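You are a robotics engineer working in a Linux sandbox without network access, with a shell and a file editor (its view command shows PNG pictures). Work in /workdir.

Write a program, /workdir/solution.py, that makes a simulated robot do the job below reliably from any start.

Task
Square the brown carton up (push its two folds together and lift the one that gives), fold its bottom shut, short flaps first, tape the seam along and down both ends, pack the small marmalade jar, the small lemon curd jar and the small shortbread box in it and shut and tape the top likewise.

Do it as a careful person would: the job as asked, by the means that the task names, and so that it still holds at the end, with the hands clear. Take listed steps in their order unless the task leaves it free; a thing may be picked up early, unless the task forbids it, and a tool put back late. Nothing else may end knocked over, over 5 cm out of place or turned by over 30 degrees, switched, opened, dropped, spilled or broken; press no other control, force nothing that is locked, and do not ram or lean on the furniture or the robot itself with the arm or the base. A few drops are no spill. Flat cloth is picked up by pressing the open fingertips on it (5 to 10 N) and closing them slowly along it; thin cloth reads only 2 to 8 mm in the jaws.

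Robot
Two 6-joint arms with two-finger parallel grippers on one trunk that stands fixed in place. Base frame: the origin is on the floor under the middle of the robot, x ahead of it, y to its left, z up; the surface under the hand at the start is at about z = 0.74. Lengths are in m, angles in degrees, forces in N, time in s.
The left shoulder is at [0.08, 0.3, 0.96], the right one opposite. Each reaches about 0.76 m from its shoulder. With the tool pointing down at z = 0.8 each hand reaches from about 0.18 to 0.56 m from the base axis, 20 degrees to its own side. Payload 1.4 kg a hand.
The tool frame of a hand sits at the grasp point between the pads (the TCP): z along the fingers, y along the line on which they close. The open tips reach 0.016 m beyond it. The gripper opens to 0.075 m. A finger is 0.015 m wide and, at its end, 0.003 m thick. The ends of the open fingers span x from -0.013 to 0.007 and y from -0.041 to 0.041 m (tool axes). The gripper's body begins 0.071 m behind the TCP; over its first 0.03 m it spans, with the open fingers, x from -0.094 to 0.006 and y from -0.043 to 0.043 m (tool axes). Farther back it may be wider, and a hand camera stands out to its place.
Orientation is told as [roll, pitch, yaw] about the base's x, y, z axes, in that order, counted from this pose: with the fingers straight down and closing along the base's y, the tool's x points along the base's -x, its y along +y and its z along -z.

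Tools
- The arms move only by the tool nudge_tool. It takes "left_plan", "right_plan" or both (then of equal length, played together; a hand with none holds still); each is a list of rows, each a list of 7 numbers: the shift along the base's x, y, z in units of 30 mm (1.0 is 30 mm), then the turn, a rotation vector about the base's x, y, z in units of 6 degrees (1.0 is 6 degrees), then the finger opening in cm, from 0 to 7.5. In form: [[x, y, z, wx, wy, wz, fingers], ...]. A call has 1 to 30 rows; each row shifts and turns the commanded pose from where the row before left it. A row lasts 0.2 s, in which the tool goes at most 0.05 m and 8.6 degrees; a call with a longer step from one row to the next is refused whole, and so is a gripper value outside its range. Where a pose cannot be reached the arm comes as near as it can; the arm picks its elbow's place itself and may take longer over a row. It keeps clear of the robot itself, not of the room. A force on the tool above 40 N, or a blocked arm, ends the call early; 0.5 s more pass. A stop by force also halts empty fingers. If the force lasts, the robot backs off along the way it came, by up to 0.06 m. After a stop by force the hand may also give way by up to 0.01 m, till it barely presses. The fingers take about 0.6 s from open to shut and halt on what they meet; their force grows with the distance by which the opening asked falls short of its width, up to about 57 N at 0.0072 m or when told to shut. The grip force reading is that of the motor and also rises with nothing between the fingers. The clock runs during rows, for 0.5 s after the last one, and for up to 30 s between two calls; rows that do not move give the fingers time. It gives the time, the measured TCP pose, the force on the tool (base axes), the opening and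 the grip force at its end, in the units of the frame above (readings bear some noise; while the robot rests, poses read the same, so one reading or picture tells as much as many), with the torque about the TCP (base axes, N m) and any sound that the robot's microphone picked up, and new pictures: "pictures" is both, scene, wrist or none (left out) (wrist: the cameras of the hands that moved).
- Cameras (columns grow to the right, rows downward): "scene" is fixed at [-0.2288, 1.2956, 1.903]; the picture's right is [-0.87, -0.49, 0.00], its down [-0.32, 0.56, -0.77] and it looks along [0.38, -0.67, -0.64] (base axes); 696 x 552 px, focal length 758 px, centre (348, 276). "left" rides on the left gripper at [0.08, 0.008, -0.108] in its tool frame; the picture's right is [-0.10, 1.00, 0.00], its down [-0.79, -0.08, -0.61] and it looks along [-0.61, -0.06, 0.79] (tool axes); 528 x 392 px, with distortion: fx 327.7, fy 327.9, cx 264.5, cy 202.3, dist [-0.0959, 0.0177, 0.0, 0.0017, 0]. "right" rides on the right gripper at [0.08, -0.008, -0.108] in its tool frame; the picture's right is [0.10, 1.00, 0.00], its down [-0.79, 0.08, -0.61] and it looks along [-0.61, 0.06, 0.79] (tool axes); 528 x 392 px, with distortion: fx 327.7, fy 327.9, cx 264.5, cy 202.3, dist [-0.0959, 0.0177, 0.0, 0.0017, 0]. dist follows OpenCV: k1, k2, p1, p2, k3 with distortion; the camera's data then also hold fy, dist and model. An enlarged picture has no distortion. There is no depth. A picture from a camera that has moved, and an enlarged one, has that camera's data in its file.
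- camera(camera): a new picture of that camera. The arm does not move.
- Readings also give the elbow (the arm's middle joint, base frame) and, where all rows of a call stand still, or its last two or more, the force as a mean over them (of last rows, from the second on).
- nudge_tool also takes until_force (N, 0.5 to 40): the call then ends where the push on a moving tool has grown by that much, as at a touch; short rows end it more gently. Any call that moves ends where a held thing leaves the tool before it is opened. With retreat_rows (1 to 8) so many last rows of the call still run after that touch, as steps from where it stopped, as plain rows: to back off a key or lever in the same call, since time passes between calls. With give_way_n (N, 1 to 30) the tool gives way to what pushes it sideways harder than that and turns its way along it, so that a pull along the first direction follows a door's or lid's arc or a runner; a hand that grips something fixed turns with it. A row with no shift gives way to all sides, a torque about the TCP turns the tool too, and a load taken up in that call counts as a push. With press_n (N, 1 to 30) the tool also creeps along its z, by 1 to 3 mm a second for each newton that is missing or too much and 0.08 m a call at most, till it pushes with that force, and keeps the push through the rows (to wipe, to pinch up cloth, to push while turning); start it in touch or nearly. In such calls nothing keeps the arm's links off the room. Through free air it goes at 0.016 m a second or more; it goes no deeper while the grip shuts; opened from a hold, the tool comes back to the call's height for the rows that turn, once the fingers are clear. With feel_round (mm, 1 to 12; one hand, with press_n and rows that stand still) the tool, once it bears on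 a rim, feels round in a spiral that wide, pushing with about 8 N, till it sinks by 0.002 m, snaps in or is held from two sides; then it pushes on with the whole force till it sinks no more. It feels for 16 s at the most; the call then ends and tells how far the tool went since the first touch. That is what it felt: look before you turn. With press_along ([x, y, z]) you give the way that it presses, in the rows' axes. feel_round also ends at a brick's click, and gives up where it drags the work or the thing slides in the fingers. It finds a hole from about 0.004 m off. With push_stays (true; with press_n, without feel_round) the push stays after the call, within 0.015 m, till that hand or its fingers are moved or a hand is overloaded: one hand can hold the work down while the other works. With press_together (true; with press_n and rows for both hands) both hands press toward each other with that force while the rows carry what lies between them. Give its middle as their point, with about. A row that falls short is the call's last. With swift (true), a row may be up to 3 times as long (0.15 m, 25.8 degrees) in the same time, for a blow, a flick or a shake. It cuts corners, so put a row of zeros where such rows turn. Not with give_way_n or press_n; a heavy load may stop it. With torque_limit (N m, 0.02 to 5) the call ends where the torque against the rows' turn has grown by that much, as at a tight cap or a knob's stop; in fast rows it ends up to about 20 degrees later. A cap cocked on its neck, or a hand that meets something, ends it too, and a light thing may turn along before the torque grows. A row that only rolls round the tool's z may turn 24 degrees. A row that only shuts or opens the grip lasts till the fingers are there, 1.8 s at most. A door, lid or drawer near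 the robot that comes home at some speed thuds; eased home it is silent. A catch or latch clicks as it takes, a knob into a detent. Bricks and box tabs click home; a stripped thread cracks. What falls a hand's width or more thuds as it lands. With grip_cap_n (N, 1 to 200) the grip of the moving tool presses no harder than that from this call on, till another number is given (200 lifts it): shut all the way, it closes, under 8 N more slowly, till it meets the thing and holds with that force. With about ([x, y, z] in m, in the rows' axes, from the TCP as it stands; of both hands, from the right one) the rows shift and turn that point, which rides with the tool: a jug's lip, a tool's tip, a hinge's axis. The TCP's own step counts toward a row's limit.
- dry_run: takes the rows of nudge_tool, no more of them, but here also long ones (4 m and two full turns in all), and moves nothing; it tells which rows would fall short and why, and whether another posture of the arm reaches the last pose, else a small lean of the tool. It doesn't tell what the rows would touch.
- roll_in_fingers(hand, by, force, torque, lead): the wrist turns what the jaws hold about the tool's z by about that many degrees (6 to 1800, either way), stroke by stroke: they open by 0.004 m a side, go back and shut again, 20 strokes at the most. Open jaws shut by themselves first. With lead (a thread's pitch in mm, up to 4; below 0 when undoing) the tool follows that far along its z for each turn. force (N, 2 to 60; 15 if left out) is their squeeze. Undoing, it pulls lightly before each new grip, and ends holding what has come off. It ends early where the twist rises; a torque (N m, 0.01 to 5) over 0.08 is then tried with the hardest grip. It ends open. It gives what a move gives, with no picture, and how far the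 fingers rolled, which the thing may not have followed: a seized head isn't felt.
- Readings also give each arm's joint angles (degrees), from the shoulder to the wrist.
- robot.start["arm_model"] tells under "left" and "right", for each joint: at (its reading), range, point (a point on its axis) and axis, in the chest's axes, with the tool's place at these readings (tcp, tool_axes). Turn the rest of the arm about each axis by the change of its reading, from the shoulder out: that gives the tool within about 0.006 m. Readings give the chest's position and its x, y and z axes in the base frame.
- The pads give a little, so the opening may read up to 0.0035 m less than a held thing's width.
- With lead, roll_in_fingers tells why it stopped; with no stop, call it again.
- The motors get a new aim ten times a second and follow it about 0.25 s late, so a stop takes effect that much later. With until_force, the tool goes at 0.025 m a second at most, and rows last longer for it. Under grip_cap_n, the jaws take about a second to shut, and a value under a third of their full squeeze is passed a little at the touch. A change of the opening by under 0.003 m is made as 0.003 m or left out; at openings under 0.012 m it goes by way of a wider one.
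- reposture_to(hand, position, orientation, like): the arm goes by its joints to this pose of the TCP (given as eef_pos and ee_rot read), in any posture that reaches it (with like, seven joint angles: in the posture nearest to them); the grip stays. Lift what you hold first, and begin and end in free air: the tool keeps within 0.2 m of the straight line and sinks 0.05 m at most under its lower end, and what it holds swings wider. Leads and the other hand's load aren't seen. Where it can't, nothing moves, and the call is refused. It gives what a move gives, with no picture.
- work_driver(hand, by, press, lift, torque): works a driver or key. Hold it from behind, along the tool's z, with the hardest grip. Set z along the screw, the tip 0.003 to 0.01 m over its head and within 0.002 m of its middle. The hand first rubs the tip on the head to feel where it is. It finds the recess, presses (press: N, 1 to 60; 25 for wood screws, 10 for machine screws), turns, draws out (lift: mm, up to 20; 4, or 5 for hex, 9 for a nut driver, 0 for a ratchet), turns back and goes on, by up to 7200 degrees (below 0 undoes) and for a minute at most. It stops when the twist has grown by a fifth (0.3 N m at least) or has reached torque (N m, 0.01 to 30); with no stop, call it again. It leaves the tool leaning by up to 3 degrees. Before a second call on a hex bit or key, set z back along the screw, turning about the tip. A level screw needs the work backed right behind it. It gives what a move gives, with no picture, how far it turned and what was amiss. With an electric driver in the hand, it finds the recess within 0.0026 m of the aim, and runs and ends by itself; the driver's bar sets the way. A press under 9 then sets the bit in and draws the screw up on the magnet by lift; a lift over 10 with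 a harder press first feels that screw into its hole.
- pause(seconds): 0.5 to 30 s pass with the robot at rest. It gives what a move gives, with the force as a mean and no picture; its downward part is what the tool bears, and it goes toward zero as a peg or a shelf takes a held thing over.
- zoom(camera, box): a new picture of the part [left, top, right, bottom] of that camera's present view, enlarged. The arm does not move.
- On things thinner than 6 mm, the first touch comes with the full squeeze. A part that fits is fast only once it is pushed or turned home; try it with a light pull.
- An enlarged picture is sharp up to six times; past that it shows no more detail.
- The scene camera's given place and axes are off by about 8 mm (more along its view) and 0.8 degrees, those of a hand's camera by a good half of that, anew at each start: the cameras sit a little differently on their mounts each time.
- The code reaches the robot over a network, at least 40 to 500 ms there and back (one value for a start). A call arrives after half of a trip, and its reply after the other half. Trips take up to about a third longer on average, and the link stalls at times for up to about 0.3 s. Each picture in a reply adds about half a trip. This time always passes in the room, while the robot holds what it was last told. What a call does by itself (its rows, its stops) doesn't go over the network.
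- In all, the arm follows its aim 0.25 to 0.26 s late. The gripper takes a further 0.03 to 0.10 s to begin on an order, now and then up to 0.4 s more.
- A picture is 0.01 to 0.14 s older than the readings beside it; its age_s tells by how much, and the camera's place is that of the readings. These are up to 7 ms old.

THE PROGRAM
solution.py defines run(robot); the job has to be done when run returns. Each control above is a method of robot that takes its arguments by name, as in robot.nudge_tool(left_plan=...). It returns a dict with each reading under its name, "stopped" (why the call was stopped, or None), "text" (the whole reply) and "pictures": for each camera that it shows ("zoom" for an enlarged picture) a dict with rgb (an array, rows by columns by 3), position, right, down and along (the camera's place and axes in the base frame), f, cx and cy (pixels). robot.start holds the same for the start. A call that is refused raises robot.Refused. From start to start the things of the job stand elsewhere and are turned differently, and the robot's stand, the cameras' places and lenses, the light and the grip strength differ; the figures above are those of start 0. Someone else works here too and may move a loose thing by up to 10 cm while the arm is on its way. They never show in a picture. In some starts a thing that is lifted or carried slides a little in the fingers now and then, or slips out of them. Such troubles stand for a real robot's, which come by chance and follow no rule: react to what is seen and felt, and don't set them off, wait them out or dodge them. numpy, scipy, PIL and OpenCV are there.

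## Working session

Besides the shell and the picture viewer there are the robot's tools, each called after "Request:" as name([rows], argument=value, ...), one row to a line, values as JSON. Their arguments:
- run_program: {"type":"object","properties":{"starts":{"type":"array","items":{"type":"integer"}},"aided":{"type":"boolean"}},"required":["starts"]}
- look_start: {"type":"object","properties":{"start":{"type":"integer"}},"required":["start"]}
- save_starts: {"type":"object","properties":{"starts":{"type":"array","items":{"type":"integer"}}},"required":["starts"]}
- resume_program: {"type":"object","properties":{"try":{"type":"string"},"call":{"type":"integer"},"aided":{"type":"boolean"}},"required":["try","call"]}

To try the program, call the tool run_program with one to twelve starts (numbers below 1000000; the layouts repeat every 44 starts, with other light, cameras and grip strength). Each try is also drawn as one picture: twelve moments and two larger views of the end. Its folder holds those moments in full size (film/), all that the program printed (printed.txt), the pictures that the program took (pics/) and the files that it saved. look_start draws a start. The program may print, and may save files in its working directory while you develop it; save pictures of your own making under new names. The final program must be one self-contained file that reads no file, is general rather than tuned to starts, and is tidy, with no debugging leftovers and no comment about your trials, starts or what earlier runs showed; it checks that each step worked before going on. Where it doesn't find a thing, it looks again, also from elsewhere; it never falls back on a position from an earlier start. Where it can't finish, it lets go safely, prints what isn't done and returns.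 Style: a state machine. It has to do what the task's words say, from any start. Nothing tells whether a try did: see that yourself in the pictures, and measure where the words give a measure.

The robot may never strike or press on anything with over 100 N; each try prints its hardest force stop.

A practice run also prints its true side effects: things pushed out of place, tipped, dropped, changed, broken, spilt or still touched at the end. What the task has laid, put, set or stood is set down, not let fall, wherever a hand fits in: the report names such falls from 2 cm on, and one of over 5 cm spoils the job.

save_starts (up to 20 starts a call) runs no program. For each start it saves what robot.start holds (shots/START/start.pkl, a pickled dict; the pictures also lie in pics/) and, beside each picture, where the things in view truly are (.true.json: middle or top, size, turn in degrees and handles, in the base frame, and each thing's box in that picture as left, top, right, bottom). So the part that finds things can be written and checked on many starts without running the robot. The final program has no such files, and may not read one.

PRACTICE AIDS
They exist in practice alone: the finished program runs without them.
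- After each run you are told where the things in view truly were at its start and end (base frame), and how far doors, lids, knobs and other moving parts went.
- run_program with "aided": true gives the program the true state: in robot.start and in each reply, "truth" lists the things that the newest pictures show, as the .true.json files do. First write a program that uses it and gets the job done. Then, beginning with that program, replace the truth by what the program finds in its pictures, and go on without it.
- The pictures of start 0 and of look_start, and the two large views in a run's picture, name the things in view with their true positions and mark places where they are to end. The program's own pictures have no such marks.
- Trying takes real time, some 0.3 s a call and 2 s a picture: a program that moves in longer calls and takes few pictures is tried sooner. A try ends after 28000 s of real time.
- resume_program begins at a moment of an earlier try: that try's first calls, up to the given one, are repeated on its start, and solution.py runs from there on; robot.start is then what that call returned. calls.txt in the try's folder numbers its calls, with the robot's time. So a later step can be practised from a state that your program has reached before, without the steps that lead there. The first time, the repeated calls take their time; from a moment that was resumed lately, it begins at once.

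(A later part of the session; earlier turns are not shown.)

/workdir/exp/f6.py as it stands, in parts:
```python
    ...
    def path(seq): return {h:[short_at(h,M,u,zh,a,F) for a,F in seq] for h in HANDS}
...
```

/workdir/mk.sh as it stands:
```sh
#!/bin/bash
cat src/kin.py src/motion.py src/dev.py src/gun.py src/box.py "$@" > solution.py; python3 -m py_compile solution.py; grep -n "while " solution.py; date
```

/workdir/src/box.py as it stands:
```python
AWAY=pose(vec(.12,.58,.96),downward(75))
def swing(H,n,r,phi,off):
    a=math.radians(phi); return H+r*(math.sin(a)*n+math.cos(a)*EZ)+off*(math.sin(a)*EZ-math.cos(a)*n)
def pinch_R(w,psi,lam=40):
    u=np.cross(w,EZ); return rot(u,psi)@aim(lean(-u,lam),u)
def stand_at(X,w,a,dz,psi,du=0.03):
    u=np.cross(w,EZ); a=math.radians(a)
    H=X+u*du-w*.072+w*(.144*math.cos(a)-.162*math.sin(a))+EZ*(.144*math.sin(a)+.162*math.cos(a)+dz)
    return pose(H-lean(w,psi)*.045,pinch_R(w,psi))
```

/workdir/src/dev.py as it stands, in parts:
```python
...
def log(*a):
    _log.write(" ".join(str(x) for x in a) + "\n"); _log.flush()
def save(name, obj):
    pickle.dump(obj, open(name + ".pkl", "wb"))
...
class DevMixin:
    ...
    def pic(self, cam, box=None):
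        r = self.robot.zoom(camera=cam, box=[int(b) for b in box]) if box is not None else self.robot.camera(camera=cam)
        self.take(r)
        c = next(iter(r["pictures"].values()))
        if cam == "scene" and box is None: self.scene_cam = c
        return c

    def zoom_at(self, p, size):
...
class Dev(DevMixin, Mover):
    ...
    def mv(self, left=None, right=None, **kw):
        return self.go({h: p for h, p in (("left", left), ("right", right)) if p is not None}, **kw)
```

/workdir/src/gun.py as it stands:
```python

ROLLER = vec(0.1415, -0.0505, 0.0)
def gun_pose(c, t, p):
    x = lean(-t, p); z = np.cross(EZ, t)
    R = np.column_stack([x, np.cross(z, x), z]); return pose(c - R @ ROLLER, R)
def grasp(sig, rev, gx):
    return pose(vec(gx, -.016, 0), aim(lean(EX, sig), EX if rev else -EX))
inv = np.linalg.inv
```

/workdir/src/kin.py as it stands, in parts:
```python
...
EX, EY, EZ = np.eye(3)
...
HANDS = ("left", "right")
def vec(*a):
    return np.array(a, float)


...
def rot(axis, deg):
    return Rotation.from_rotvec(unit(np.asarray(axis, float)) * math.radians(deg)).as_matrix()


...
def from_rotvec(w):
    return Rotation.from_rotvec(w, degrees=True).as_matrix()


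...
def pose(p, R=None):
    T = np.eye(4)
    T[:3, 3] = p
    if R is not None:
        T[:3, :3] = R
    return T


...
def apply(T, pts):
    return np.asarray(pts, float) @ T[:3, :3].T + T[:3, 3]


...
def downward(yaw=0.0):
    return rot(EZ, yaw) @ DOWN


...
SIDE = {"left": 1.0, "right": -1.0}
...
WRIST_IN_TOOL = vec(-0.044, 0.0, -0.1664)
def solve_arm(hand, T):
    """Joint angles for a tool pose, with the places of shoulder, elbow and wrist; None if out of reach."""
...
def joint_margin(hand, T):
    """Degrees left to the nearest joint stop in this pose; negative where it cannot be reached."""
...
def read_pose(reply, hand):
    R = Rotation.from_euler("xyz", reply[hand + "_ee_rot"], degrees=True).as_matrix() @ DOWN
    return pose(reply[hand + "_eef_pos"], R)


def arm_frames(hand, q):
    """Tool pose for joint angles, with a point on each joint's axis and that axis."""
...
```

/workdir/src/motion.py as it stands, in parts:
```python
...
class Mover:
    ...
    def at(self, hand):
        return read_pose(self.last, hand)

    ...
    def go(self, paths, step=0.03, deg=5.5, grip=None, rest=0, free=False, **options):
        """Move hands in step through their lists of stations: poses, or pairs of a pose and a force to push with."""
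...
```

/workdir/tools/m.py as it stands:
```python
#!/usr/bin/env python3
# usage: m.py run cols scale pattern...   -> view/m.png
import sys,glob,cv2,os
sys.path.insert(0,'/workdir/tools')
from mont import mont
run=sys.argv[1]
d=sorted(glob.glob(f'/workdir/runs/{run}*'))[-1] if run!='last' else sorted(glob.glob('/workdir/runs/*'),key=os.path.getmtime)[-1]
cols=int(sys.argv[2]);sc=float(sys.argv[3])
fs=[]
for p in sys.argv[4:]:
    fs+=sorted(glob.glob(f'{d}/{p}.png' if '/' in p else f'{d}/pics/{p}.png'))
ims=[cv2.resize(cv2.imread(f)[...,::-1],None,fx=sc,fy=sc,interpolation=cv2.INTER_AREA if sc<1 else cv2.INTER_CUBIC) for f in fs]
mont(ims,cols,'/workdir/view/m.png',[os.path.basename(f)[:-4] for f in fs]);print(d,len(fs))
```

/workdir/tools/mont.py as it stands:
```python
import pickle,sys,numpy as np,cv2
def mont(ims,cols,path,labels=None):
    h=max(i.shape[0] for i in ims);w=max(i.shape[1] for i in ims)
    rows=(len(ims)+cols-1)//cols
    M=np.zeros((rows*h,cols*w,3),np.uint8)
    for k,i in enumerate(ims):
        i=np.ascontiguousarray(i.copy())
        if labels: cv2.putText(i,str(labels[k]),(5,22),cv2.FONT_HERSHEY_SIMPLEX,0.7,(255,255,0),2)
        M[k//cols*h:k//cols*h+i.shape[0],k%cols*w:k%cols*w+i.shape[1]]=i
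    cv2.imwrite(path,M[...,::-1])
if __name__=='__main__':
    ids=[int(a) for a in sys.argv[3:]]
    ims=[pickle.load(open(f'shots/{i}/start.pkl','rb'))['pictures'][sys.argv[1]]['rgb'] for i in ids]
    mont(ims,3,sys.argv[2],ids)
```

Request:
resume_program(try="026_start17", call=40, aided=true)

```text
start 17: the program ran to its end; ended at 94 s after 27 calls; force stops 0; side effects: none; picture: runs/030_start17/film.png
truly, at the start (base frame, m): brown carton middle [0.421, 0.073, 0.742], turned -95.0 degrees; small marmalade jar middle [0.397, 0.376, 0.771], turned 36.0 degrees; brown carton inside top [0.382, 0.076, 0.813], turned -95.0 degrees; small lemon curd jar middle [0.524, 0.442, 0.771], turned 104.0 degrees; small shortbread box middle [0.574, -0.13, 0.76], turned 68.0 degrees; brown carton back bottom flap middle [0.329, -0.06, 0.751], turned to 0.0 degrees (shut 90.0, open 0.0); brown carton left bottom flap middle [0.346, 0.109, 0.748], turned to 0.0 degrees (shut 90.0, open 0.0); brown carton back wall middle [0.41, -0.067, 0.751], turned to 178.0 degrees (shut 90.0, open 0.0); brown carton front bottom flap middle [0.34, 0.079, 0.742], turned to 0.0 degrees (shut 90.0, open 0.0); brown carton left wall middle [0.424, 0.103, 0.748], turned to 2.0 degrees (shut 90.0, open 0.0); brown carton back top flap middle [0.491, -0.073, 0.751], turned to 0.0 degrees (shut 90.0, open 0.0); brown carton left top flap middle [0.501, 0.097, 0.748], turned to 0.0 degrees (shut 90.0, open 0.0); brown carton front top flap middle [0.502, 0.066, 0.742], turned to 0.0 degrees (shut 90.0, open 0.0); red tape gun middle [0.532, -0.289, 0.769], turned 3.0 degrees
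truly, at the end (base frame, m): brown carton middle [0.42, -0.067, 0.856], turned -24.0 degrees; small marmalade jar middle [0.397, 0.376, 0.771], turned 36.0 degrees; small lemon curd jar middle [0.524, 0.442, 0.771], turned 104.0 degrees; small shortbread box middle [0.574, -0.13, 0.76], turned 68.0 degrees; brown carton front bottom flap middle [0.42, -0.066, 0.938], turned to 1.5 degrees (shut 90.0, open 0.0); brown carton left bottom flap middle [0.386, 0.018, 0.934], turned to 1.5 degrees (shut 90.0, open 0.0); brown carton left wall middle [0.385, 0.018, 0.856], turned to 59.6 degrees (shut 90.0, open 0.0); brown carton right bottom flap middle [0.57, -0.066, 0.934], turned to 0.9 degrees (shut 90.0, open 0.0); brown carton right wall middle [0.57, -0.067, 0.856], turned to 59.6 degrees (shut 90.0, open 0.0); brown carton left top flap middle [0.385, 0.018, 0.779], turned to 0.0 degrees (shut 90.0, open 0.0); brown carton back bottom flap middle [0.536, 0.02, 0.938], turned to -2.3 degrees (shut 90.0, open 0.0); brown carton front top flap middle [0.42, -0.067, 0.775], turned to -1.1 degrees (shut 90.0, open 0.0); brown carton back wall middle [0.535, 0.018, 0.856], turned to 120.4 degrees (shut 90.0, open 0.0); red tape gun middle [0.532, -0.289, 0.769], turned 3.0 degrees; brown carton right top flap middle [0.57, -0.067, 0.779], turned to -1.0 degrees (shut 90.0, open 0.0); brown carton back top flap middle [0.535, 0.018, 0.775], turned to 1.1 degrees (shut 90.0, open 0.0)
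truly, parts that move: brown carton back bottom flap turns from 90 (shut) to 0 (open) degrees: 0 at the start, -2.3 to 0.7 on the way, -2.3 at the end; brown carton left bottom flap turns from 90 (shut) to 0 (open) degrees: 0 at the start, 0 to 1.5 on the way, 1.5 at the end; brown carton back wall turns from 90 (shut) to 0 (open) degrees: 178 at the start, 102.2 to 178 on the way, 120.4 at the end; brown carton front bottom flap turns from 90 (shut) to 0 (open) degrees: 0 at the start, 0 to 5 on the way, 1.5 at the end; brown carton left wall turns from 90 (shut) to 0 (open) degrees: 2 at the start, 2 to 77.8 on the way, 59.6 at the end; brown carton back top flap turns from 90 (shut) to 0 (open) degrees: 0 at the start, 0 to 8.8 on the way, 1.1 at the end; brown carton left top flap turns from 90 (shut) to 0 (open) degrees: 0 at the start, 0 to 0 on the way, 0 at the end; brown carton front top flap turns from 90 (shut) to 0 (open) degrees: 0 at the start, -3.5 to 1.3 on the way, -1.1 at the end
```

```bash
cd /workdir; ./L | cut -c1-200; python3 tools/m.py last 4 0.55 '0[1-9]?_left'
```

```text
   truth: bb=-2 bt=1 bw=102 fb=0 ft=1 lb=0 lt=0 lw=78 rb=-0 rw=78 | carton [296 -48 856] y-71.0 t90
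pre 73.8/24 l tip=[320  73 959] e=[0 0 3] de=[0 0 0] F=[ 0 -2 -5] w=0.0
pre 73.8/24 r tip=[ 413 -152  956] e=[-2 -1  0] de=[0 0 0] F=[-10   3  -2] w=0.0
MARK pre call 48
(3, 2) 76.5/28 l tip=[326  52 956] e=[ 0 -3  0] de=[0 0 0] F=[-5  6 -3] w=0.0
(3, 2) 76.5/28 r tip=[ 408 -132  955] e=[-1  2 -1] de=[1 0 0] F=[11 -3  2] w=0.0
   truth: bb=-2 bt=1 bw=102 fb=0 ft=1 lb=1 lt=0 lw=78 rb=2 rt=-0 rw=78 | carton [305 -55 856] y-66.0 t90
(10, 6) 77.9/33 l tip=[329  36 964] e=[  0 -12   8] de=[-3 -1 -1] F=[-3  6 -3] w=0.0
(10, 6) 77.9/33 r tip=[ 394 -114  957] e=[-13  13   1] de=[2 3 1] F=[11 -2  2] w=0.0
   truth: bb=-2 bt=1 bw=117 fb=0 ft=1 lb=2 lt=0 lw=63 rb=1 rw=63 | carton [340 -58 856] y-43.0 t90
(20, 8) 79.3/37 l tip=[333  21 966] e=[  1 -19  11] de=[-4 -2 -2] F=[-5  5 -3] w=0.0
(20, 8) 79.3/37 r tip=[ 381 -101  954] e=[-22  17   0] de=[3 5 2] F=[11 -2  1] w=0.0
   truth: bb=-2 bt=1 bw=115 fb=0 ft=1 lb=2 lt=0 lw=65 rb=1 rw=65 | carton [354 -74 857] y-38.0 t90
(35, 8) 80.8/40 l tip=[332  13 945] e=[ -4 -12  -4] de=[-2  0 -2] F=[-5  6 -3] w=0.0
(35, 8) 80.8/40 r tip=[378 -91 940] e=[-20  14  -9] de=[2 5 2] F=[10 -1  2] w=0.0
   truth: bb=-2 bt=1 bw=115 fb=1 ft=1 lb=2 lt=0 lw=65 rb=1 rw=65 | carton [366 -78 856] y-33.0 t90
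(65, 8) 83.0/46 l tip=[329  14 901] e=[-15   9 -27] de=[ 3  4 -1] F=[-6  7 -4] w=0.0
(65, 8) 83.0/46 r tip=[375 -86 909] e=[-17  -2 -19] de=[-2  4  1] F=[ 1 -2  6] w=0.0
   truth: bb=-2 bt=1 bw=116 fb=2 ft=1 lb=1 lt=0 lw=64 rb=1 rw=64 | carton [378 -73 856] y-30.0 t90
(95, 8) 85.2/52 l tip=[319  31 861] e=[-27  34 -38] de=[8 7 0] F=[-5  7 -2] w=0.0
(95, 8) 85.2/52 r tip=[383 -90 879] e=[ -6 -14 -20] de=[-3  2  0] F=[ 3 -2  7] w=0.0
   truth: bb=-2 bt=2 bw=121 fb=4 ft=-2 lb=1 lt=0 lw=59 rb=1 rw=59 | carton [398 -59 856] y-26.0 t90
(125, 8) 87.3/57 l tip=[329  47 858] e=[-15  43 -12] de=[9 3 2] F=[-6  8  6] w=0.0
(125, 8) 87.3/57 r tip=[408 -95 872] e=[ 16 -12   3] de=[-2 -3 -1] F=[ 0 -2 13] w=0.0
   truth: bb=-2 bt=9 bw=118 fb=5 ft=-4 lb=0 lt=0 lw=62 rb=1 rw=62 | carton [409 -59 856] y-25.0 t90
   truth: bb=-2 bt=1 bw=120 fb=2 ft=-1 lb=2 lt=0 lw=60 rb=1 rw=60 | carton [420 -67 856] y-24.0 t90
   truth: bb=-2 bt=1 bw=120 fb=2 ft=-1 lb=2 lt=0 lw=60 rb=1 rw=60 | carton [420 -67 856] y-24.0 t90
MARK short call 67
/workdir/runs/030_start17 8
```

View /workdir/view/m.png

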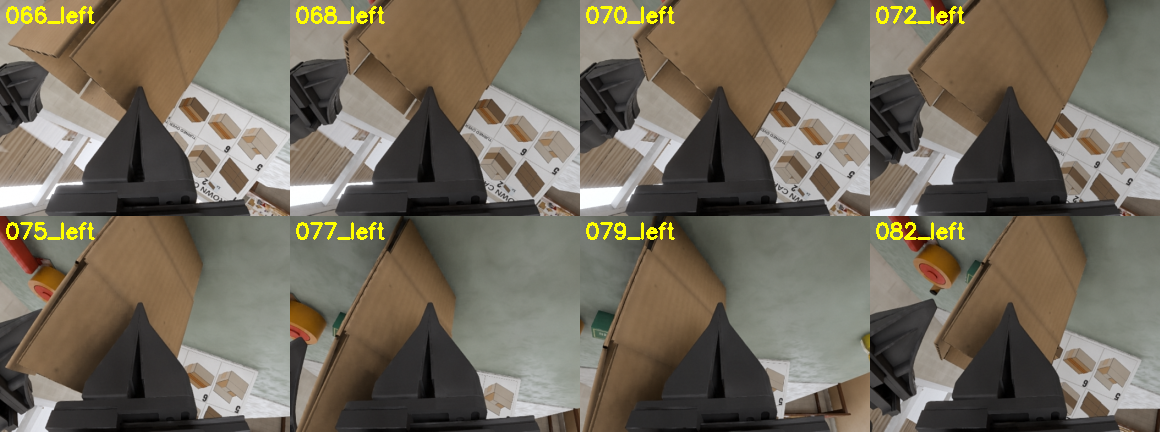

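```bash
cd /workdir && cat tools/cam.py; cat runs/028*/pics/058_left.json; cat > tools/ov.py <<'EOF'
import sys; sys.path.insert(0,'/workdir/src'); sys.path.insert(0,'/workdir/tools')
from kin import *
import json,glob
def load(f):
    c=json.load(open(f[:-4]+'.json')); c['rgb']=cv2.imread(f)[...,::-1].copy(); return c
def project(c,P):
    d=np.asarray(P,float)-c['position']; z=d@c['along']; x=d@c['right']/z; y=d@c['down']/z
    if 'dist' in c:
        k1,k2,p1,p2,k3=c['dist']; r=x*x+y*y; g=1+k1*r+k2*r*r
        x,y=x*g+2*p1*x*y+p2*(r+2*x*x),y*g+p1*(r+2*y*y)+2*p2*x*y
    return np.stack([c['cx']+c['f']*x,c['cy']+c.get('fy',c['f'])*y],-1),z
def line(im,c,a,b,col,s=1):
    P=np.linspace(a,b,20); p,z=project(c,P); p=p[(z>.02)&(np.abs(p-300).max(1)<500)]
    if len(p)>1: cv2.polylines(im,[np.int32((p*s+(s-1)/2)*16)],False,col,1,cv2.LINE_AA,4)
def standing(front,yaw,lw,up=(0,0,0,0),gap=.003):
    u=rot(EZ,yaw)@EX; w=np.cross(EZ,u); s=rot(EZ,yaw+lw)@EX; n=np.cross(s,EZ); F=np.array(front)+w*.002; E=[]
    for (m,a,out,half,hz),phi in zip(((F,u,-w,.1,.0455),(F+s*.14,u,w,.1,.0455),(F+s*.07-u*.1,s,-n,.07,.0415),(F+s*.07+u*.1,s,n,.07,.0415)),up):
        o=m+out*.004; E+=[[o+a*half*i+EZ*hz*j for i,j in ((-1,-1),(1,-1),(1,1),(-1,1))]]
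        for sg,ph in ((1,phi),(-1,0)):
            d=sg*EZ*math.cos(math.radians(ph))-out*math.sin(math.radians(ph)); nn=out*math.cos(math.radians(ph))+sg*EZ*math.sin(math.radians(ph)); h=m+out*.002+sg*EZ*hz+nn*.002
            E+=[[h+a*(half-gap)*i+d*.071*j for i,j in ((-1,0),(1,0),(1,1),(-1,1))]]
    return E
def draw(f,E,s=1.3):
    c=load(f); im=cv2.resize(c['rgb'],None,fx=s,fy=s)
    for Q in E:
        for i in range(4): line(im,c,Q[i],Q[(i+1)%4],(0,255,255),s)
    return im
if __name__=='__main__':
    a=draw('/workdir/runs/028_start17/pics/058_left.png',standing((.304,-.074,.857),-71,89,(0,1,2,0)))
    b=draw('/workdir/runs/030_start17/pics/066_left.png',standing((.305,-.055,.856),-66,78,(0,-2,1,2)))
    cv2.imwrite('/workdir/view/m.png',np.hstack([a,b])[...,::-1])
EOF
python3 tools/ov.py
```

```text
import json,cv2,numpy as np
def load(path):
    c=json.load(open(path+'.json'));c={k:(np.array(v) if isinstance(v,list) else v) for k,v in c.items()}
    c['rgb']=cv2.imread(path+'.png')[...,::-1];return c
def proj(c,P):
    d=np.asarray(P,float)-c['position'];z=d@c['along'];x=d@c['right']/z;y=d@c['down']/z
    if 'dist' in c:
        k1,k2,p1,p2,k3=c['dist'];r2=x*x+y*y;k=1+k1*r2+k2*r2**2+k3*r2**3
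        x,y=x*k+2*p1*x*y+p2*(r2+2*x*x),y*k+p1*(r2+2*y*y)+2*p2*x*y
    return np.stack([c['cx']+c['f']*x,c['cy']+c.get('fy',c['f'])*y],-1)
def rect(c,o,ex,ey,xr,yr,res=0.0005,grid=0.02):
    xs=np.arange(xr[0],xr[1],res);ys=np.arange(yr[1],yr[0],-res)
    P=np.asarray(o)+xs[None,:,None]*ex+ys[:,None,None]*ey
    uv=proj(c,P).astype(np.float32)-0.5
    im=cv2.remap(np.ascontiguousarray(c['rgb']),uv[...,0],uv[...,1],cv2.INTER_CUBIC)
    if grid:
        for x in np.arange(np.ceil(xr[0]/grid)*grid,xr[1],grid):
            u=int(round((x-xr[0])/res));im[::4,min(u,im.shape[1]-1)]=255;cv2.putText(im,f'{x*1000:.0f}',(u+2,12),0,0.4,(255,255,0),1)
        for y in np.arange(np.ceil(yr[0]/grid)*grid,yr[1],grid):
            v=int(round((yr[1]-y)/res));im[min(v,im.shape[0]-1),::4]=255;cv2.putText(im,f'{y*1000:.0f}',(2,v-2),0,0.4,(255,255,0),1)
    return im
{"position": [0.311, 0.1929, 0.9681], "right": [0.9583, 0.2703, 0.093], "down": [-0.0898, -0.0247, 0.9957], "along": [0.2714, -0.9625, 0.0005], "f": 327.7, "cx": 264.5, "cy": 202.3, "fy": 327.9, "dist": [-0.0959, 0.0177, 0.0, 0.0017, 0], "model": "radial", "age_s": 0.105}
```

View /workdir/view/m.png

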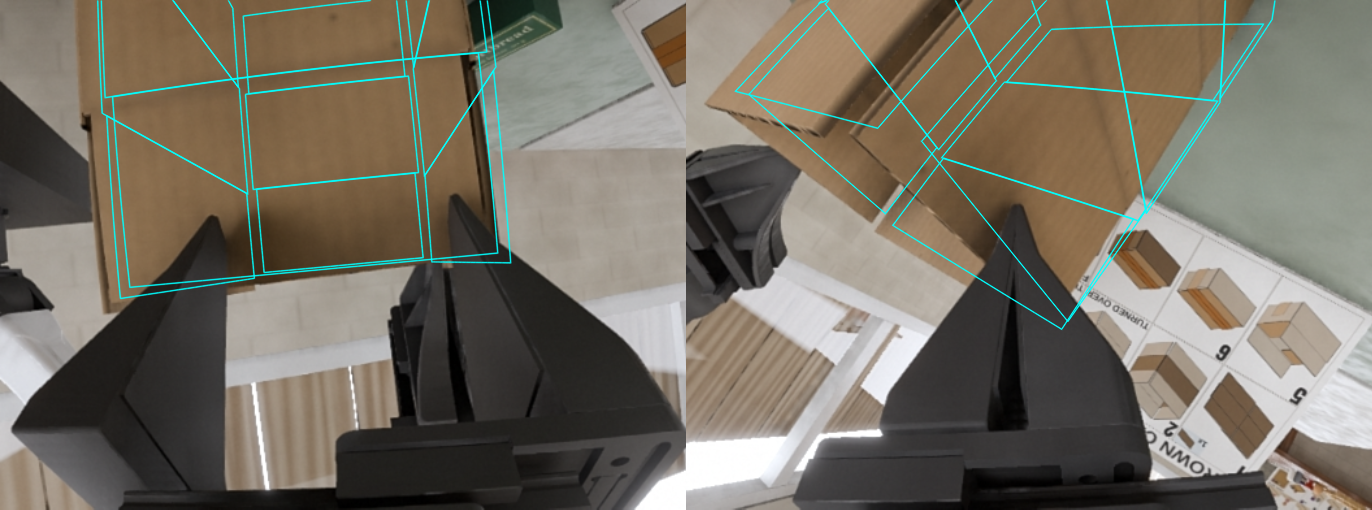

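```bash
cd /workdir
cat > exp/c1.py <<'EOF'
def cal_poses(h,n,seed):
    g=np.random.default_rng(seed); out=[]; s=SIDE[h]
    for _ in range(5000):
        p=vec(g.uniform(.27,.40),s*g.uniform(.13,.36),g.uniform(.88,1.0))
        R=rot(EZ,-s*g.uniform(-20,50))@rot(EY,-g.uniform(-15,40))@rot(EX,g.uniform(-40,40))@downward(g.uniform(-60,60)*(1.6 if len(out)%4==3 else 1))
        T=pose(p,R); cam=apply(T,vec(.085,0,-.125)); wr=apply(T,WRIST_IN_TOOL)
        if joint_margin(h,T)>12 and cam[0]>.17 and cam[2]>.95 and s*cam[1]>.07 and s*wr[1]>.12: out.append(T)
        if len(out)==n: break
    return out
def run(robot):
    d=Dev(robot); n=26; P={h:cal_poses(h,n,i) for i,h in enumerate(HANDS)}; data=[]
    for i in range(n):
        try: d.go({h:P[h][i] for h in HANDS},step=.045,deg=8,rest=2,free=True,pictures='wrist')
        except Trouble as e: log(i,e); continue
        data.append({k:v for k,v in d.last.items() if k!='text'}); data[-1]['way']={h:d.arms[h].way.copy() for h in HANDS}
    d.mv(left=AWAY,right=pose(vec(.12,-.58,.96),downward(-75)),step=.045,deg=8)
    sc=[d.pic('scene'),d.zoom_at(vec(.45,0,.74),.7),d.zoom_at(vec(.7,.1,.85),.6)]
    save('cal',dict(data=data,scene=sc,truth=d.truth,start={k:v for k,v in robot.start.items() if k!='text'}))
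EOF
./mk.sh exp/c1.py
```

```text
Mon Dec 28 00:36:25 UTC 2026
```

Request:
run_program(starts=[17,3,25], aided=true)

```text
start 17: the program ran to its end; ended at 104 s after 30 calls; force stops 0; side effects: none; picture: runs/031_start17/film.png
truly, at the start (base frame, m): brown carton middle [0.421, 0.073, 0.742], turned -95.0 degrees; small marmalade jar middle [0.397, 0.376, 0.771], turned 36.0 degrees; brown carton inside top [0.382, 0.076, 0.813], turned -95.0 degrees; small lemon curd jar middle [0.524, 0.442, 0.771], turned 104.0 degrees; small shortbread box middle [0.574, -0.13, 0.76], turned 68.0 degrees; brown carton back bottom flap middle [0.329, -0.06, 0.751], turned to 0.0 degrees (shut 90.0, open 0.0); brown carton left bottom flap middle [0.346, 0.109, 0.748], turned to 0.0 degrees (shut 90.0, open 0.0); brown carton back wall middle [0.41, -0.067, 0.751], turned to 178.0 degrees (shut 90.0, open 0.0); brown carton front bottom flap middle [0.34, 0.079, 0.742], turned to 0.0 degrees (shut 90.0, open 0.0); brown carton left wall middle [0.424, 0.103, 0.748], turned to 2.0 degrees (shut 90.0, open 0.0); brown carton back top flap middle [0.491, -0.073, 0.751], turned to 0.0 degrees (shut 90.0, open 0.0); brown carton left top flap middle [0.501, 0.097, 0.748], turned to 0.0 degrees (shut 90.0, open 0.0); brown carton front top flap middle [0.502, 0.066, 0.742], turned to 0.0 degrees (shut 90.0, open 0.0); red tape gun middle [0.532, -0.289, 0.769], turned 3.0 degrees
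truly, at the end (base frame, m): brown carton middle [0.421, 0.073, 0.742], turned -95.0 degrees; small marmalade jar middle [0.397, 0.376, 0.771], turned 36.0 degrees; brown carton inside top [0.382, 0.076, 0.813], turned -95.0 degrees; small lemon curd jar middle [0.524, 0.442, 0.771], turned 104.0 degrees; small shortbread box middle [0.574, -0.13, 0.76], turned 68.0 degrees
truly, parts that move: brown carton back bottom flap turns from 90 (shut) to 0 (open) degrees: 0 at the start, 0 to 0 on the way, 0 at the end; brown carton left bottom flap turns from 90 (shut) to 0 (open) degrees: 0 at the start, 0 to 0 on the way, 0 at the end; brown carton back wall turns from 90 (shut) to 0 (open) degrees: 178 at the start, 178 to 178 on the way, 178 at the end; brown carton front bottom flap turns from 90 (shut) to 0 (open) degrees: 0 at the start, 0 to 0 on the way, 0 at the end; brown carton left wall turns from 90 (shut) to 0 (open) degrees: 2 at the start, 2 to 2 on the way, 2 at the end; brown carton back top flap turns from 90 (shut) to 0 (open) degrees: 0 at the start, 0 to 0 on the way, 0 at the end; brown carton left top flap turns from 90 (shut) to 0 (open) degrees: 0 at the start, 0 to 0 on the way, 0 at the end; brown carton front top flap turns from 90 (shut) to 0 (open) degrees: 0 at the start, 0 to 0 on the way, 0 at the end

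start 3: the program ran to its end; ended at 111 s after 30 calls; force stops 0; side effects: none; picture: runs/031_start3/film.png
truly, at the start (base frame, m): brown carton middle [0.426, 0.203, 0.742], turned -119.0 degrees; small marmalade jar middle [0.474, 0.395, 0.771], turned 69.0 degrees; brown carton inside top [0.391, 0.222, 0.813], turned -119.0 degrees; small lemon curd jar middle [0.268, 0.471, 0.771], turned -119.0 degrees; small shortbread box middle [0.291, -0.136, 0.76], turned 32.0 degrees; brown carton right bottom flap middle [0.276, 0.091, 0.744], turned to -0.0 degrees (shut 90.0, open 0.0); brown carton right wall middle [0.344, 0.053, 0.744], turned to 2.0 degrees (shut 90.0, open 0.0); brown carton back bottom flap middle [0.287, 0.119, 0.751], turned to 0.0 degrees (shut 90.0, open 0.0); brown carton back wall middle [0.358, 0.08, 0.751], turned to 178.0 degrees (shut 90.0, open 0.0); brown carton right top flap middle [0.412, 0.016, 0.744], turned to -0.0 degrees (shut 90.0, open 0.0); brown carton back top flap middle [0.43, 0.041, 0.751], turned to 0.0 degrees (shut 90.0, open 0.0); brown carton left bottom flap middle [0.372, 0.266, 0.748], turned to 0.0 degrees (shut 90.0, open 0.0); brown carton front bottom flap middle [0.354, 0.242, 0.742], turned to 0.0 degrees (shut 90.0, open 0.0); brown carton left wall middle [0.44, 0.229, 0.748], turned to 2.0 degrees (shut 90.0, open 0.0); brown carton front top flap middle [0.497, 0.164, 0.742], turned to 0.0 degrees (shut 90.0, open 0.0); brown carton left top flap middle [0.508, 0.192, 0.748], turned to 0.0 degrees (shut 90.0, open 0.0)
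truly, at the end (base frame, m): brown carton middle [0.426, 0.203, 0.742], turned -119.0 degrees; small marmalade jar middle [0.474, 0.395, 0.771], turned 69.0 degrees; brown carton inside top [0.391, 0.222, 0.813], turned -119.0 degrees; small lemon curd jar middle [0.268, 0.471, 0.771], turned -119.0 degrees; small shortbread box middle [0.291, -0.136, 0.76], turned 32.0 degrees
truly, parts that move: brown carton right bottom flap turns from 90 (shut) to 0 (open) degrees: -0 at the start, -0 to -0 on the way, -0 at the end; brown carton right wall turns from 90 (shut) to 0 (open) degrees: 2 at the start, 2 to 2 on the way, 2 at the end; brown carton back bottom flap turns from 90 (shut) to 0 (open) degrees: 0 at the start, 0 to 0 on the way, 0 at the end; brown carton back wall turns from 90 (shut) to 0 (open) degrees: 178 at the start, 178 to 178 on the way, 178 at the end; brown carton right top flap turns from 90 (shut) to 0 (open) degrees: -0 at the start, -0 to -0 on the way, -0 at the end; brown carton back top flap turns from 90 (shut) to 0 (open) degrees: 0 at the start, 0 to 0 on the way, 0 at the end; brown carton left bottom flap turns from 90 (shut) to 0 (open) degrees: 0 at the start, 0 to 0 on the way, 0 at the end; brown carton front bottom flap turns from 90 (shut) to 0 (open) degrees: 0 at the start, 0 to 0 on the way, 0 at the end

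start 25: the program ran to its end; ended at 106 s after 30 calls; force stops 0; side effects: none; picture: runs/031_start25/film.png
truly, at the start (base frame, m): brown carton middle [0.41, -0.03, 0.742], turned -90.0 degrees; small marmalade jar middle [0.587, 0.06, 0.771], turned 61.0 degrees; brown carton inside top [0.37, -0.03, 0.813], turned -90.0 degrees; small lemon curd jar middle [0.494, 0.149, 0.771], turned -113.0 degrees; small shortbread box middle [0.355, -0.333, 0.76], turned -170.0 degrees; brown carton left bottom flap middle [0.333, 0.0, 0.748], turned to 0.0 degrees (shut 90.0, open 0.0); brown carton back bottom flap middle [0.329, -0.17, 0.751], turned to 0.0 degrees (shut 90.0, open 0.0); brown carton left wall middle [0.41, 0.0, 0.748], turned to 2.0 degrees (shut 90.0, open 0.0); brown carton front bottom flap middle [0.329, -0.03, 0.742], turned to 0.0 degrees (shut 90.0, open 0.0); brown carton right bottom flap middle [0.333, -0.2, 0.744], turned to -0.0 degrees (shut 90.0, open 0.0); brown carton back wall middle [0.41, -0.17, 0.751], turned to 178.0 degrees (shut 90.0, open 0.0); brown carton right wall middle [0.41, -0.2, 0.744], turned to 2.0 degrees (shut 90.0, open 0.0); brown carton left top flap middle [0.487, 0.0, 0.748], turned to 0.0 degrees (shut 90.0, open 0.0); brown carton front top flap middle [0.491, -0.03, 0.742], turned to 0.0 degrees (shut 90.0, open 0.0); brown carton back top flap middle [0.491, -0.17, 0.751], turned to 0.0 degrees (shut 90.0, open 0.0); brown carton right top flap middle [0.487, -0.2, 0.744], turned to -0.0 degrees (shut 90.0, open 0.0)
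truly, at the end (base frame, m): brown carton middle [0.41, -0.03, 0.742], turned -90.0 degrees; small marmalade jar middle [0.587, 0.06, 0.771], turned 61.0 degrees; brown carton inside top [0.37, -0.03, 0.813], turned -90.0 degrees; small lemon curd jar middle [0.494, 0.149, 0.771], turned -113.0 degrees; small shortbread box middle [0.355, -0.333, 0.76], turned -170.0 degrees; red tape gun middle [0.409, -0.481, 0.769], turned 10.0 degrees
truly, parts that move: brown carton left bottom flap turns from 90 (shut) to 0 (open) degrees: 0 at the start, 0 to 0 on the way, 0 at the end; brown carton back bottom flap turns from 90 (shut) to 0 (open) degrees: 0 at the start, 0 to 0 on the way, 0 at the end; brown carton left wall turns from 90 (shut) to 0 (open) degrees: 2 at the start, 2 to 2 on the way, 2 at the end; brown carton front bottom flap turns from 90 (shut) to 0 (open) degrees: 0 at the start, 0 to 0 on the way, 0 at the end; brown carton right bottom flap turns from 90 (shut) to 0 (open) degrees: -0 at the start, -0 to -0 on the way, -0 at the end; brown carton back wall turns from 90 (shut) to 0 (open) degrees: 178 at the start, 178 to 178 on the way, 178 at the end; brown carton right wall turns from 90 (shut) to 0 (open) degrees: 2 at the start, 2 to 2 on the way, 2 at the end; brown carton left top flap turns from 90 (shut) to 0 (open) degrees: 0 at the start, 0 to 0 on the way, 0 at the end
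```

```bash
cd /workdir; cat runs/031*/log.txt | cut -c1-200; ls -la runs/031*/cal.pkl; python3 tools/m.py 031_start17 7 0.37 '0?[13579]_left' '0?[048]_right'
```

```text
   >> 109.4 None ['the right forearm leant on something, up to 17 N']
-rw-r--r-- 1 agent agent 38292109 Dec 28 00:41 runs/031_start17/cal.pkl
-rw-r--r-- 1 agent agent 38295172 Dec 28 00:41 runs/031_start25/cal.pkl
-rw-r--r-- 1 agent agent 38291695 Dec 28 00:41 runs/031_start3/cal.pkl
/workdir/runs/031_start17 22
```

View /workdir/view/m.png

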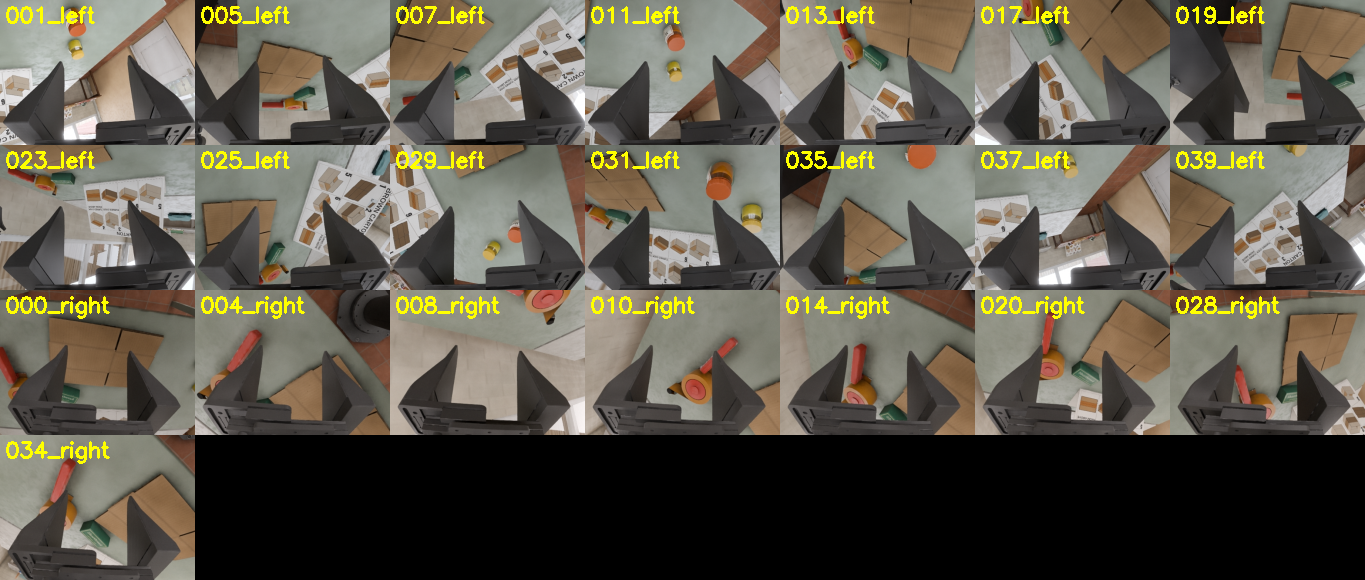

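```bash
cd /workdir && grep -l leant runs/031*/log.txt; cat > tools/ba.py <<'EOF'
import sys,pickle,time,os; sys.path.insert(0,'/workdir/src')
from kin import *
from scipy.sparse import lil_matrix
np.set_printoptions(precision=2,suppress=True,linewidth=180)
def campose(c): return pose(c['position'],np.column_stack([c['right'],c['down'],c['along']]))
def norm(c,uv):
    K=np.array([[c['f'],0,c['cx']],[0,c.get('fy',c['f']),c['cy']],[0,0,1.]])
    return cv2.undistortPointsIter((uv+.5).reshape(-1,1,2).astype(np.float64),K,np.array(c.get('dist',[0]*5),float),None,None,(1,10,0)).reshape(-1,2)
def views(run):
    D=pickle.load(open(f'/workdir/runs/{run}/cal.pkl','rb')); V=[]
    sift=cv2.SIFT_create(contrastThreshold=0.02)
    for h in HANDS:
        ims=np.array([r['pictures'][h]['rgb'].mean(2) for r in D['data']]); m=np.uint8(np.percentile(ims,90,axis=0)<110)
        m=cv2.dilate(cv2.morphologyEx(m,cv2.MORPH_CLOSE,np.ones((15,15),np.uint8)),np.ones((9,9),np.uint8)); m[:140]=0
        for r in D['data']:
            c=r['pictures'][h]; k,de=sift.detectAndCompute(cv2.cvtColor(c['rgb'],cv2.COLOR_RGB2GRAY),1-m)
            if len(k)<10: continue
            T=read_pose(r,h); V.append(dict(h=h,T=T,C=campose(c),q=solve_arm(h,T)[0],way=r['way'][h],x=norm(c,np.array([p.pt for p in k])-.25),de=np.sqrt(de/de.sum(1,keepdims=True)),f=c['f']))
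    for c in D['scene']:
        k,de=sift.detectAndCompute(cv2.cvtColor(c['rgb'],cv2.COLOR_RGB2GRAY),None)
        V.append(dict(h='scene',C=campose(c),x=norm(c,np.array([p.pt for p in k])-.25),de=np.sqrt(de/de.sum(1,keepdims=True)),f=min(c['f'],600)))
    return V,D
def match(V):
    M=[]
    for i,a in enumerate(V):
        for j,b in enumerate(V[:i]):
            S=a['de']@b['de'].T; o=np.argsort(-S,1)[:,:2]; n=np.arange(len(S)); dist=np.sqrt(np.maximum(2-2*S[n[:,None],o],0))
            ok=(dist[:,0]<.8*dist[:,1])&(S.argmax(0)[o[:,0]]==n); ia,ib=n[ok],o[ok,0]
            if len(ia)<8: continue
            ra=np.c_[a['x'][ia],np.ones(len(ia))]@a['C'][:3,:3].T; rb=np.c_[b['x'][ib],np.ones(len(ia))]@b['C'][:3,:3].T
            t=b['C'][:3,3]-a['C'][:3,3]
            if np.linalg.norm(t)<1e-3: continue
            nn=np.cross(t,ra); e=np.abs((nn*rb).sum(1))/np.linalg.norm(nn,axis=1)/np.linalg.norm(rb,axis=1)
            ok=e<.2; ia,ib=ia[ok],ib[ok]
            if len(ia)<8: continue
            E,inl=cv2.findEssentialMat(a['x'][ia],b['x'][ib],np.eye(3),cv2.RANSAC,.999,1.2/330)
            if inl is None or inl.sum()<8 or inl.mean()<.4: continue
            M+=[(i,p,j,q) for p,q in zip(ia[inl[:,0]>0],ib[inl[:,0]>0])]
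    return M
def tracks(V,M):
    par={}
    def f(a):
        for _ in range(1000):
            if par.setdefault(a,a)==a: return a
            a=par[a]
    for i,p,j,q in M: par[f((i,p))]=f((j,q))
    G={}
    for a in list(par): G.setdefault(f(a),[]).append(a)
    G=[g for g in G.values() if len({a[0] for a in g})==len(g)]
    vi=np.array([a[0] for g in G for a in g]); ti=np.array([k for k,g in enumerate(G) for a in g]); x=np.array([V[a[0]]['x'][a[1]] for g in G for a in g])
    return vi,ti,x
if __name__=='__main__':
    for run in sys.argv[1:]:
        t=time.time(); V,D=views(run); M=match(V); vi,ti,x=tracks(V,M); print(run,len(V),len(M),ti.max()+1,len(vi),time.time()-t); print(np.bincount(vi))
        for v in V: v.pop('de')
        pickle.dump((V,vi,ti,x),open(f'/tmp/{run}.trk','wb'))
EOF
python3 tools/ba.py 031_start17 031_start3 031_start25; python3 -c "
import pickle;D=pickle.load(open('/workdir/runs/031_start17/cal.pkl','rb'));print(D['start'].keys());print(D['start']['arm_model']['left'])"
```

```text
runs/031_start3/log.txt
031_start17 55 13325 1642 5355 19.352661848068237
[113  51   9  52 189  54  82  61 101 141  80  87  38  74 120 187 203   0 151  72 122 237 193  32 151 218  51  78  45 152 129   0  31 132  84  18 230  56  65  82  56 239 130  75
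  98  59 127  59  59  53 116  51  66  66 130]
031_start3 55 14368 1671 5388 18.57679533958435
[103  72  12  77 218  95  98  84 111 131 145 115  37  98 139 203 213   7 171 136 131 206 205  29 159 238  25  85  40 135  90   8  25  94  57  62 214  39  81  83  50 156 103  31
  78  44  67  49  91  17 134  16  76  57 148]
031_start25 55 12528 1626 5466 15.426578998565674
[ 92  53  43  65 274  91 102  47 134 119 110 191  77  94 229 238 105  12 173 101  78 236 177  36 135 136  42  49  69 139 131  27  79  95  88  43 135  49 101  84  11 172 112  27
  56  56 101  66  68  97  56  27 135  79 124]
dict_keys(['stopped', 'clock', 'left_eef_pos', 'left_ee_rot', 'left_ft_force', 'left_wrist_torque', 'left_gripper_width', 'left_grasp_force', 'left_joint angles', 'left_elbow', 'right_eef_pos', 'right_ee_rot', 'right_ft_force', 'right_wrist_torque', 'right_gripper_width', 'right_grasp_force', 'right_joint angles', 'right_elbow', 'chest position', 'chest axes', 'truth', 'pictures', 'arm_model'])
{'at': [11.12, 6.44, 0.0, 102.53, 70.54, 89.73, 10.71], 'range': [[-148.0, 173.0], [-88.0, 118.0], [0.0, 0.0], [2.0, 175.0], [-88.0, 88.0], [2.0, 178.0], [-118.0, 118.0]], 'point': [[0.06, 0.3, -0.0409], [0.0796, 0.2961, 0.0], [0.0796, 0.2961, 0.0], [0.1087, 0.2904, 0.2623], [0.3552, 0.242, 0.2394], [0.3946, 0.2342, 0.1658], [0.3561, 0.2416, 0.1301]], 'axis': [[0.0, 0.0, -1.0], [0.1928, 0.9812, 0.0], [0.0, 0.0, 0.0], [0.1928, 0.9812, 0.0], [0.1928, 0.9812, 0.0], [0.9812, -0.1928, 0.0085], [-0.0075, 0.0063, 1.0]], 'slides': [False, False, False, False, False, False, False], 'tcp': [0.313, 0.2411, -0.0012], 'tool_axes': [[-0.9999, 0.0071, -0.0075], [0.0072, 1.0, -0.0063], [0.0075, -0.0063, -1.0]]}
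```

```bash
cd /workdir && cat > tools/ba2.py <<'EOF'
import sys,pickle,time; sys.path.insert(0,'/workdir/src')
from kin import *
np.set_printoptions(precision=2,suppress=True,linewidth=180)
inv=np.linalg.inv
def tw(p): return pose(p[:3],from_rotvec(p[3:6]))
def gravity(h,q):
    T,P,A=arm_frames(h,q); ms=[(1.0,(P[1]+P[2])/2,2),(.9,(P[2]+P[3])/2,3),(.4,P[3],3),(.4,(P[3]+P[4])/2,4),(.35,P[4],5),(.7,apply(T,vec(-.035,0,-.085)),6)]
    t=np.zeros(6)
    for m,c,n in ms:
        t[:n]+=(np.cross(c-P[:n],-9.81*m*EZ)*A[:n]).sum(1)
    return t
def triang(C,vi,ti,x):
    r=np.einsum('nij,nj->ni',C[vi,:3,:3],np.c_[x,np.ones(len(x))]); r/=np.linalg.norm(r,axis=1,keepdims=True)
    n=ti.max()+1; A=np.zeros((n,3,3)); b=np.zeros((n,3)); Q=np.eye(3)-r[:,:,None]*r[:,None]
    np.add.at(A,ti,Q+1e-5*np.eye(3)); np.add.at(b,ti,np.einsum('nij,nj->ni',Q,C[vi,:3,3])+1e-5*(C[vi,:3,3]+r))
    return np.linalg.solve(A,b[...,None])[...,0]
def solve(cams,sig,vi,ti,x,f,th=None,scales=(30,15,8,4,3,2,1.5,1,1,1,1,1),mean=None):
    th=np.zeros(len(sig)) if th is None else th.copy(); mean=np.zeros(len(sig)) if mean is None else mean
    for it,sc in enumerate(scales):
        C=cams(th); D=np.zeros((len(C),6,len(sig)))
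        for k in range(len(sig)):
            e=th.copy(); e[k]+=sig[k]*1e-3; C2=cams(e)
            D[:,:3,k]=(C2[:,:3,3]-C[:,:3,3])/(sig[k]*1e-3); S=C2[:,:3,:3]@C[:,:3,:3].transpose(0,2,1)
            D[:,3:,k]=np.c_[S[:,2,1],S[:,0,2],S[:,1,0]]/(sig[k]*1e-3)
        if it<6: X=triang(C,vi,ti,x)
        for inner in range(2):
            R=C[vi,:3,:3]; dd=X[ti]-C[vi,:3,3]; p=np.einsum('nji,nj->ni',R,dd); z=np.maximum(p[:,2],.05)
            r=(p[:,:2]/z[:,None]-x)*f[vi,None]; J=np.zeros((len(r),2,3)); J[:,0,0]=J[:,1,1]=1/z; J[:,:,2]=-p[:,:2]/z[:,None]**2
            JX=J@R.transpose(0,2,1)*f[vi,None,None]; e=np.linalg.norm(r,axis=1); w=(p[:,2]>.05)/(1+(e/sc)**2)/sc**2
            n=len(X); A=np.zeros((n,3,3)); g=np.zeros((n,3)); np.add.at(A,ti,w[:,None,None]*JX.transpose(0,2,1)@JX); np.add.at(g,ti,w[:,None]*np.einsum('nij,ni->nj',JX,r)); Ai=inv(A+np.eye(3)*10)
            if inner==0: X=X-np.einsum('nij,nj->ni',Ai,g); continue
            Jc=np.concatenate([-JX,np.cross(JX,dd[:,None,:])],2)@D[vi]
            B=np.zeros((n,3,len(sig))); np.add.at(B,ti,w[:,None,None]*JX.transpose(0,2,1)@Jc)
            Jw=(Jc*np.sqrt(w)[:,None,None]).reshape(-1,len(sig)); AB=Ai@B
            H=Jw.T@Jw-B.reshape(-1,len(sig)).T@AB.reshape(-1,len(sig))+np.diag(sig**-2.); G=Jw.T@(r*np.sqrt(w)[:,None]).ravel()-np.einsum('nik,ni->k',AB,g)+(th-mean)/sig**2
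            s=-np.linalg.solve(H,G); th=th+s; X=X-np.einsum('nij,nj->ni',Ai,g+B@s)
    return th,X,e,np.sqrt(np.diag(inv(H)))
def model(V,feats):
    for v in V:
        if v['h']!='scene': v['M']=inv(v['T'])@v['C']; v['tau']=gravity(v['h'],v['q']); v['F']=np.array([np.ones(6)]+[f(v) for f in feats])
    n=6*(2+len(feats))
    def cams(th):
        out=[]; S=tw(th[-6:])
        for v in V:
            if v['h']=='scene': out.append(pose(v['C'][:3,3]+S[:3,3],S[:3,:3]@v['C'][:3,:3])); continue
            p=th[:n] if v['h']=='left' else th[n:2*n]
            out.append(arm_frames(v['h'],v['q']+(p[6:].reshape(-1,6)*v['F']).sum(0))[0]@v['M']@tw(p[:6]))
        return np.array(out)
    one=np.r_[[.003]*3,[.4]*3,[2.]*6,[1.]*6*len(feats)]
    return cams,np.r_[one,one,[.008]*3,[.7]*3],n
if __name__=='__main__':
  for run in sys.argv[1:]:
    V,vi,ti,x=pickle.load(open(f'/tmp/{run}.trk','rb')); f=np.array([v['f'] for v in V]); th=None
    for name,feats in (('offs',[]),('+flex',[lambda v:v['tau']]),('+lash',[lambda v:v['tau'],lambda v:np.tanh(v['tau']/.05)]),('+way',[lambda v:v['tau'],lambda v:np.tanh(v['tau']/.05),lambda v:v['way']])):
        t=time.time(); cams,sig,n=model(V,feats); th,X,e,sd=solve(cams,sig,vi,ti,x,f)
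        print(run,name,'median',np.median(e).round(2),'p80',np.percentile(e,80).round(2),round(time.time()-t))
        for k in (0,1):
            p=th[k*n:k*n+n].reshape(-1,6).copy(); p[0,:3]*=1000; print('  ',' | '.join(str(r) for r in p))
EOF
timeout 550 python3 tools/ba2.py 031_start17 031_start25
```

```text
031_start17 offs median 0.69 p80 3.81 4
   [ 2.48  1.96  5.49  0.2   0.3  -0.28] | [ 0.31  0.78  0.88 -0.79  0.69 -2.18]
   [-1.35  4.35 -7.83 -0.35  0.12 -0.01] | [-0.81  0.26  1.46 -1.23 -1.74  0.1 ]
031_start17 +flex median 0.64 p80 3.47 5
   [ 1.9   1.43  7.28  0.22  0.5  -0.45] | [ 0.05  0.02  3.15  0.03  0.61 -2.44] | [-2.6   0.05 -0.44  0.98  0.82  3.18]
   [-1.46  3.87 -5.65 -0.27  0.16 -0.16] | [-0.49 -0.31  1.4  -0.75 -1.79  0.19] | [-2.6   0.07 -0.06  0.73  0.55 -0.17]
031_start17 +lash median 0.62 p80 3.3 6
   [ 2.94  1.63  6.64  0.14  0.27 -0.18] | [ 0.03  0.71  2.75  0.01  0.59 -2.11] | [-1.03  0.04 -0.46  0.87  0.89 -1.01] | [-1.03 -0.34  0.17  0.27 -0.04  0.54]
   [-0.92  4.31 -5.73 -0.26  0.07 -0.05] | [-0.56  0.26  1.61 -0.64 -1.73 -0.  ] | [-1.03  0.05 -0.1   0.49  0.59 -1.25] | [-1.03 -0.45 -0.11  0.13 -0.01  0.23]
031_start17 +way median 0.43 p80 2.55 8
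   [ 2.35  1.55  8.47  0.09  0.2  -0.08] | [-0.04  0.15  1.29  0.05  0.71 -1.92] | [-0.55  0.07 -0.13  0.69  0.65 -0.36] | [-0.55 -0.24  0.05  0.11  0.02  0.06] | [-0.17 -0.09 -0.02 -0.05 -0.21 -0.2 ]
   [-0.85  2.27 -3.65 -0.4   0.09  0.02] | [-0.26  0.68  0.3  -0.65 -1.76  0.02] | [-0.55  0.02  0.05  0.05  0.39 -0.47] | [-0.55 -0.11 -0.2   0.19  0.05 -0.05] | [-0.17 -0.05 -0.03 -0.07 -0.12 -0.14]
031_start25 offs median 0.71 p80 2.65 3
   [ -0.61  -0.18 -13.6   -0.2    0.03  -0.51] | [-1.43 -0.13  1.62  0.74  0.7  -2.74]
   [ 0.89  7.01 -4.92 -0.12  0.15 -0.17] | [ 1.42 -0.71  1.05 -2.83 -0.88  0.4 ]
031_start25 +flex median 0.61 p80 2.55 4
   [ -1.43  -0.79 -12.36  -0.18   0.1   -0.49] | [-1.39 -0.68  3.14  1.34  0.71 -2.8 ] | [-2.18  0.05 -0.36  0.88  0.31  1.89]
   [ 1.18  7.16 -4.21 -0.01  0.09 -0.25] | [ 1.29 -1.84  2.02 -2.86 -0.91  0.4 ] | [-2.18  0.11 -0.13  0.85  0.08  0.04]
031_start25 +lash median 0.58 p80 2.43 6
   [ -0.9   -1.08 -12.31  -0.23  -0.13  -0.2 ] | [-1.53 -0.18  2.95  1.19  0.72 -2.44] | [-0.66  0.05 -0.39  0.86  0.21 -0.45] | [-0.66 -0.37  0.41  0.21  0.08  0.33]
   [ 1.27  6.01 -3.54 -0.09  0.03 -0.1 ] | [ 1.37 -0.93  1.57 -2.78 -0.89  0.14] | [-0.66  0.1  -0.1   0.53  0.38 -0.78] | [-0.66 -0.56  0.06  0.11 -0.01  0.22]
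031_start25 +way median 0.41 p80 1.75 7
   [ -1.    -1.93 -10.93  -0.23  -0.23  -0.12] | [-1.55  0.21  0.73  1.6   0.79 -2.3 ] | [-0.31  0.04 -0.07  0.51  0.39  0.05] | [-0.31 -0.1   0.03  0.14  0.12  0.05] | [-0.17 -0.09 -0.04 -0.07 -0.1  -0.09]
   [ 1.75  4.01 -2.89 -0.24 -0.   -0.12] | [ 1.33  0.09  0.55 -2.67 -0.86  0.17] | [-0.31  0.03 -0.07  0.34  0.27 -0.31] | [-0.31 -0.13 -0.02  0.11  0.02  0.1 ] | [-0.18 -0.01 -0.02 -0.06 -0.11 -0.1 ]
```

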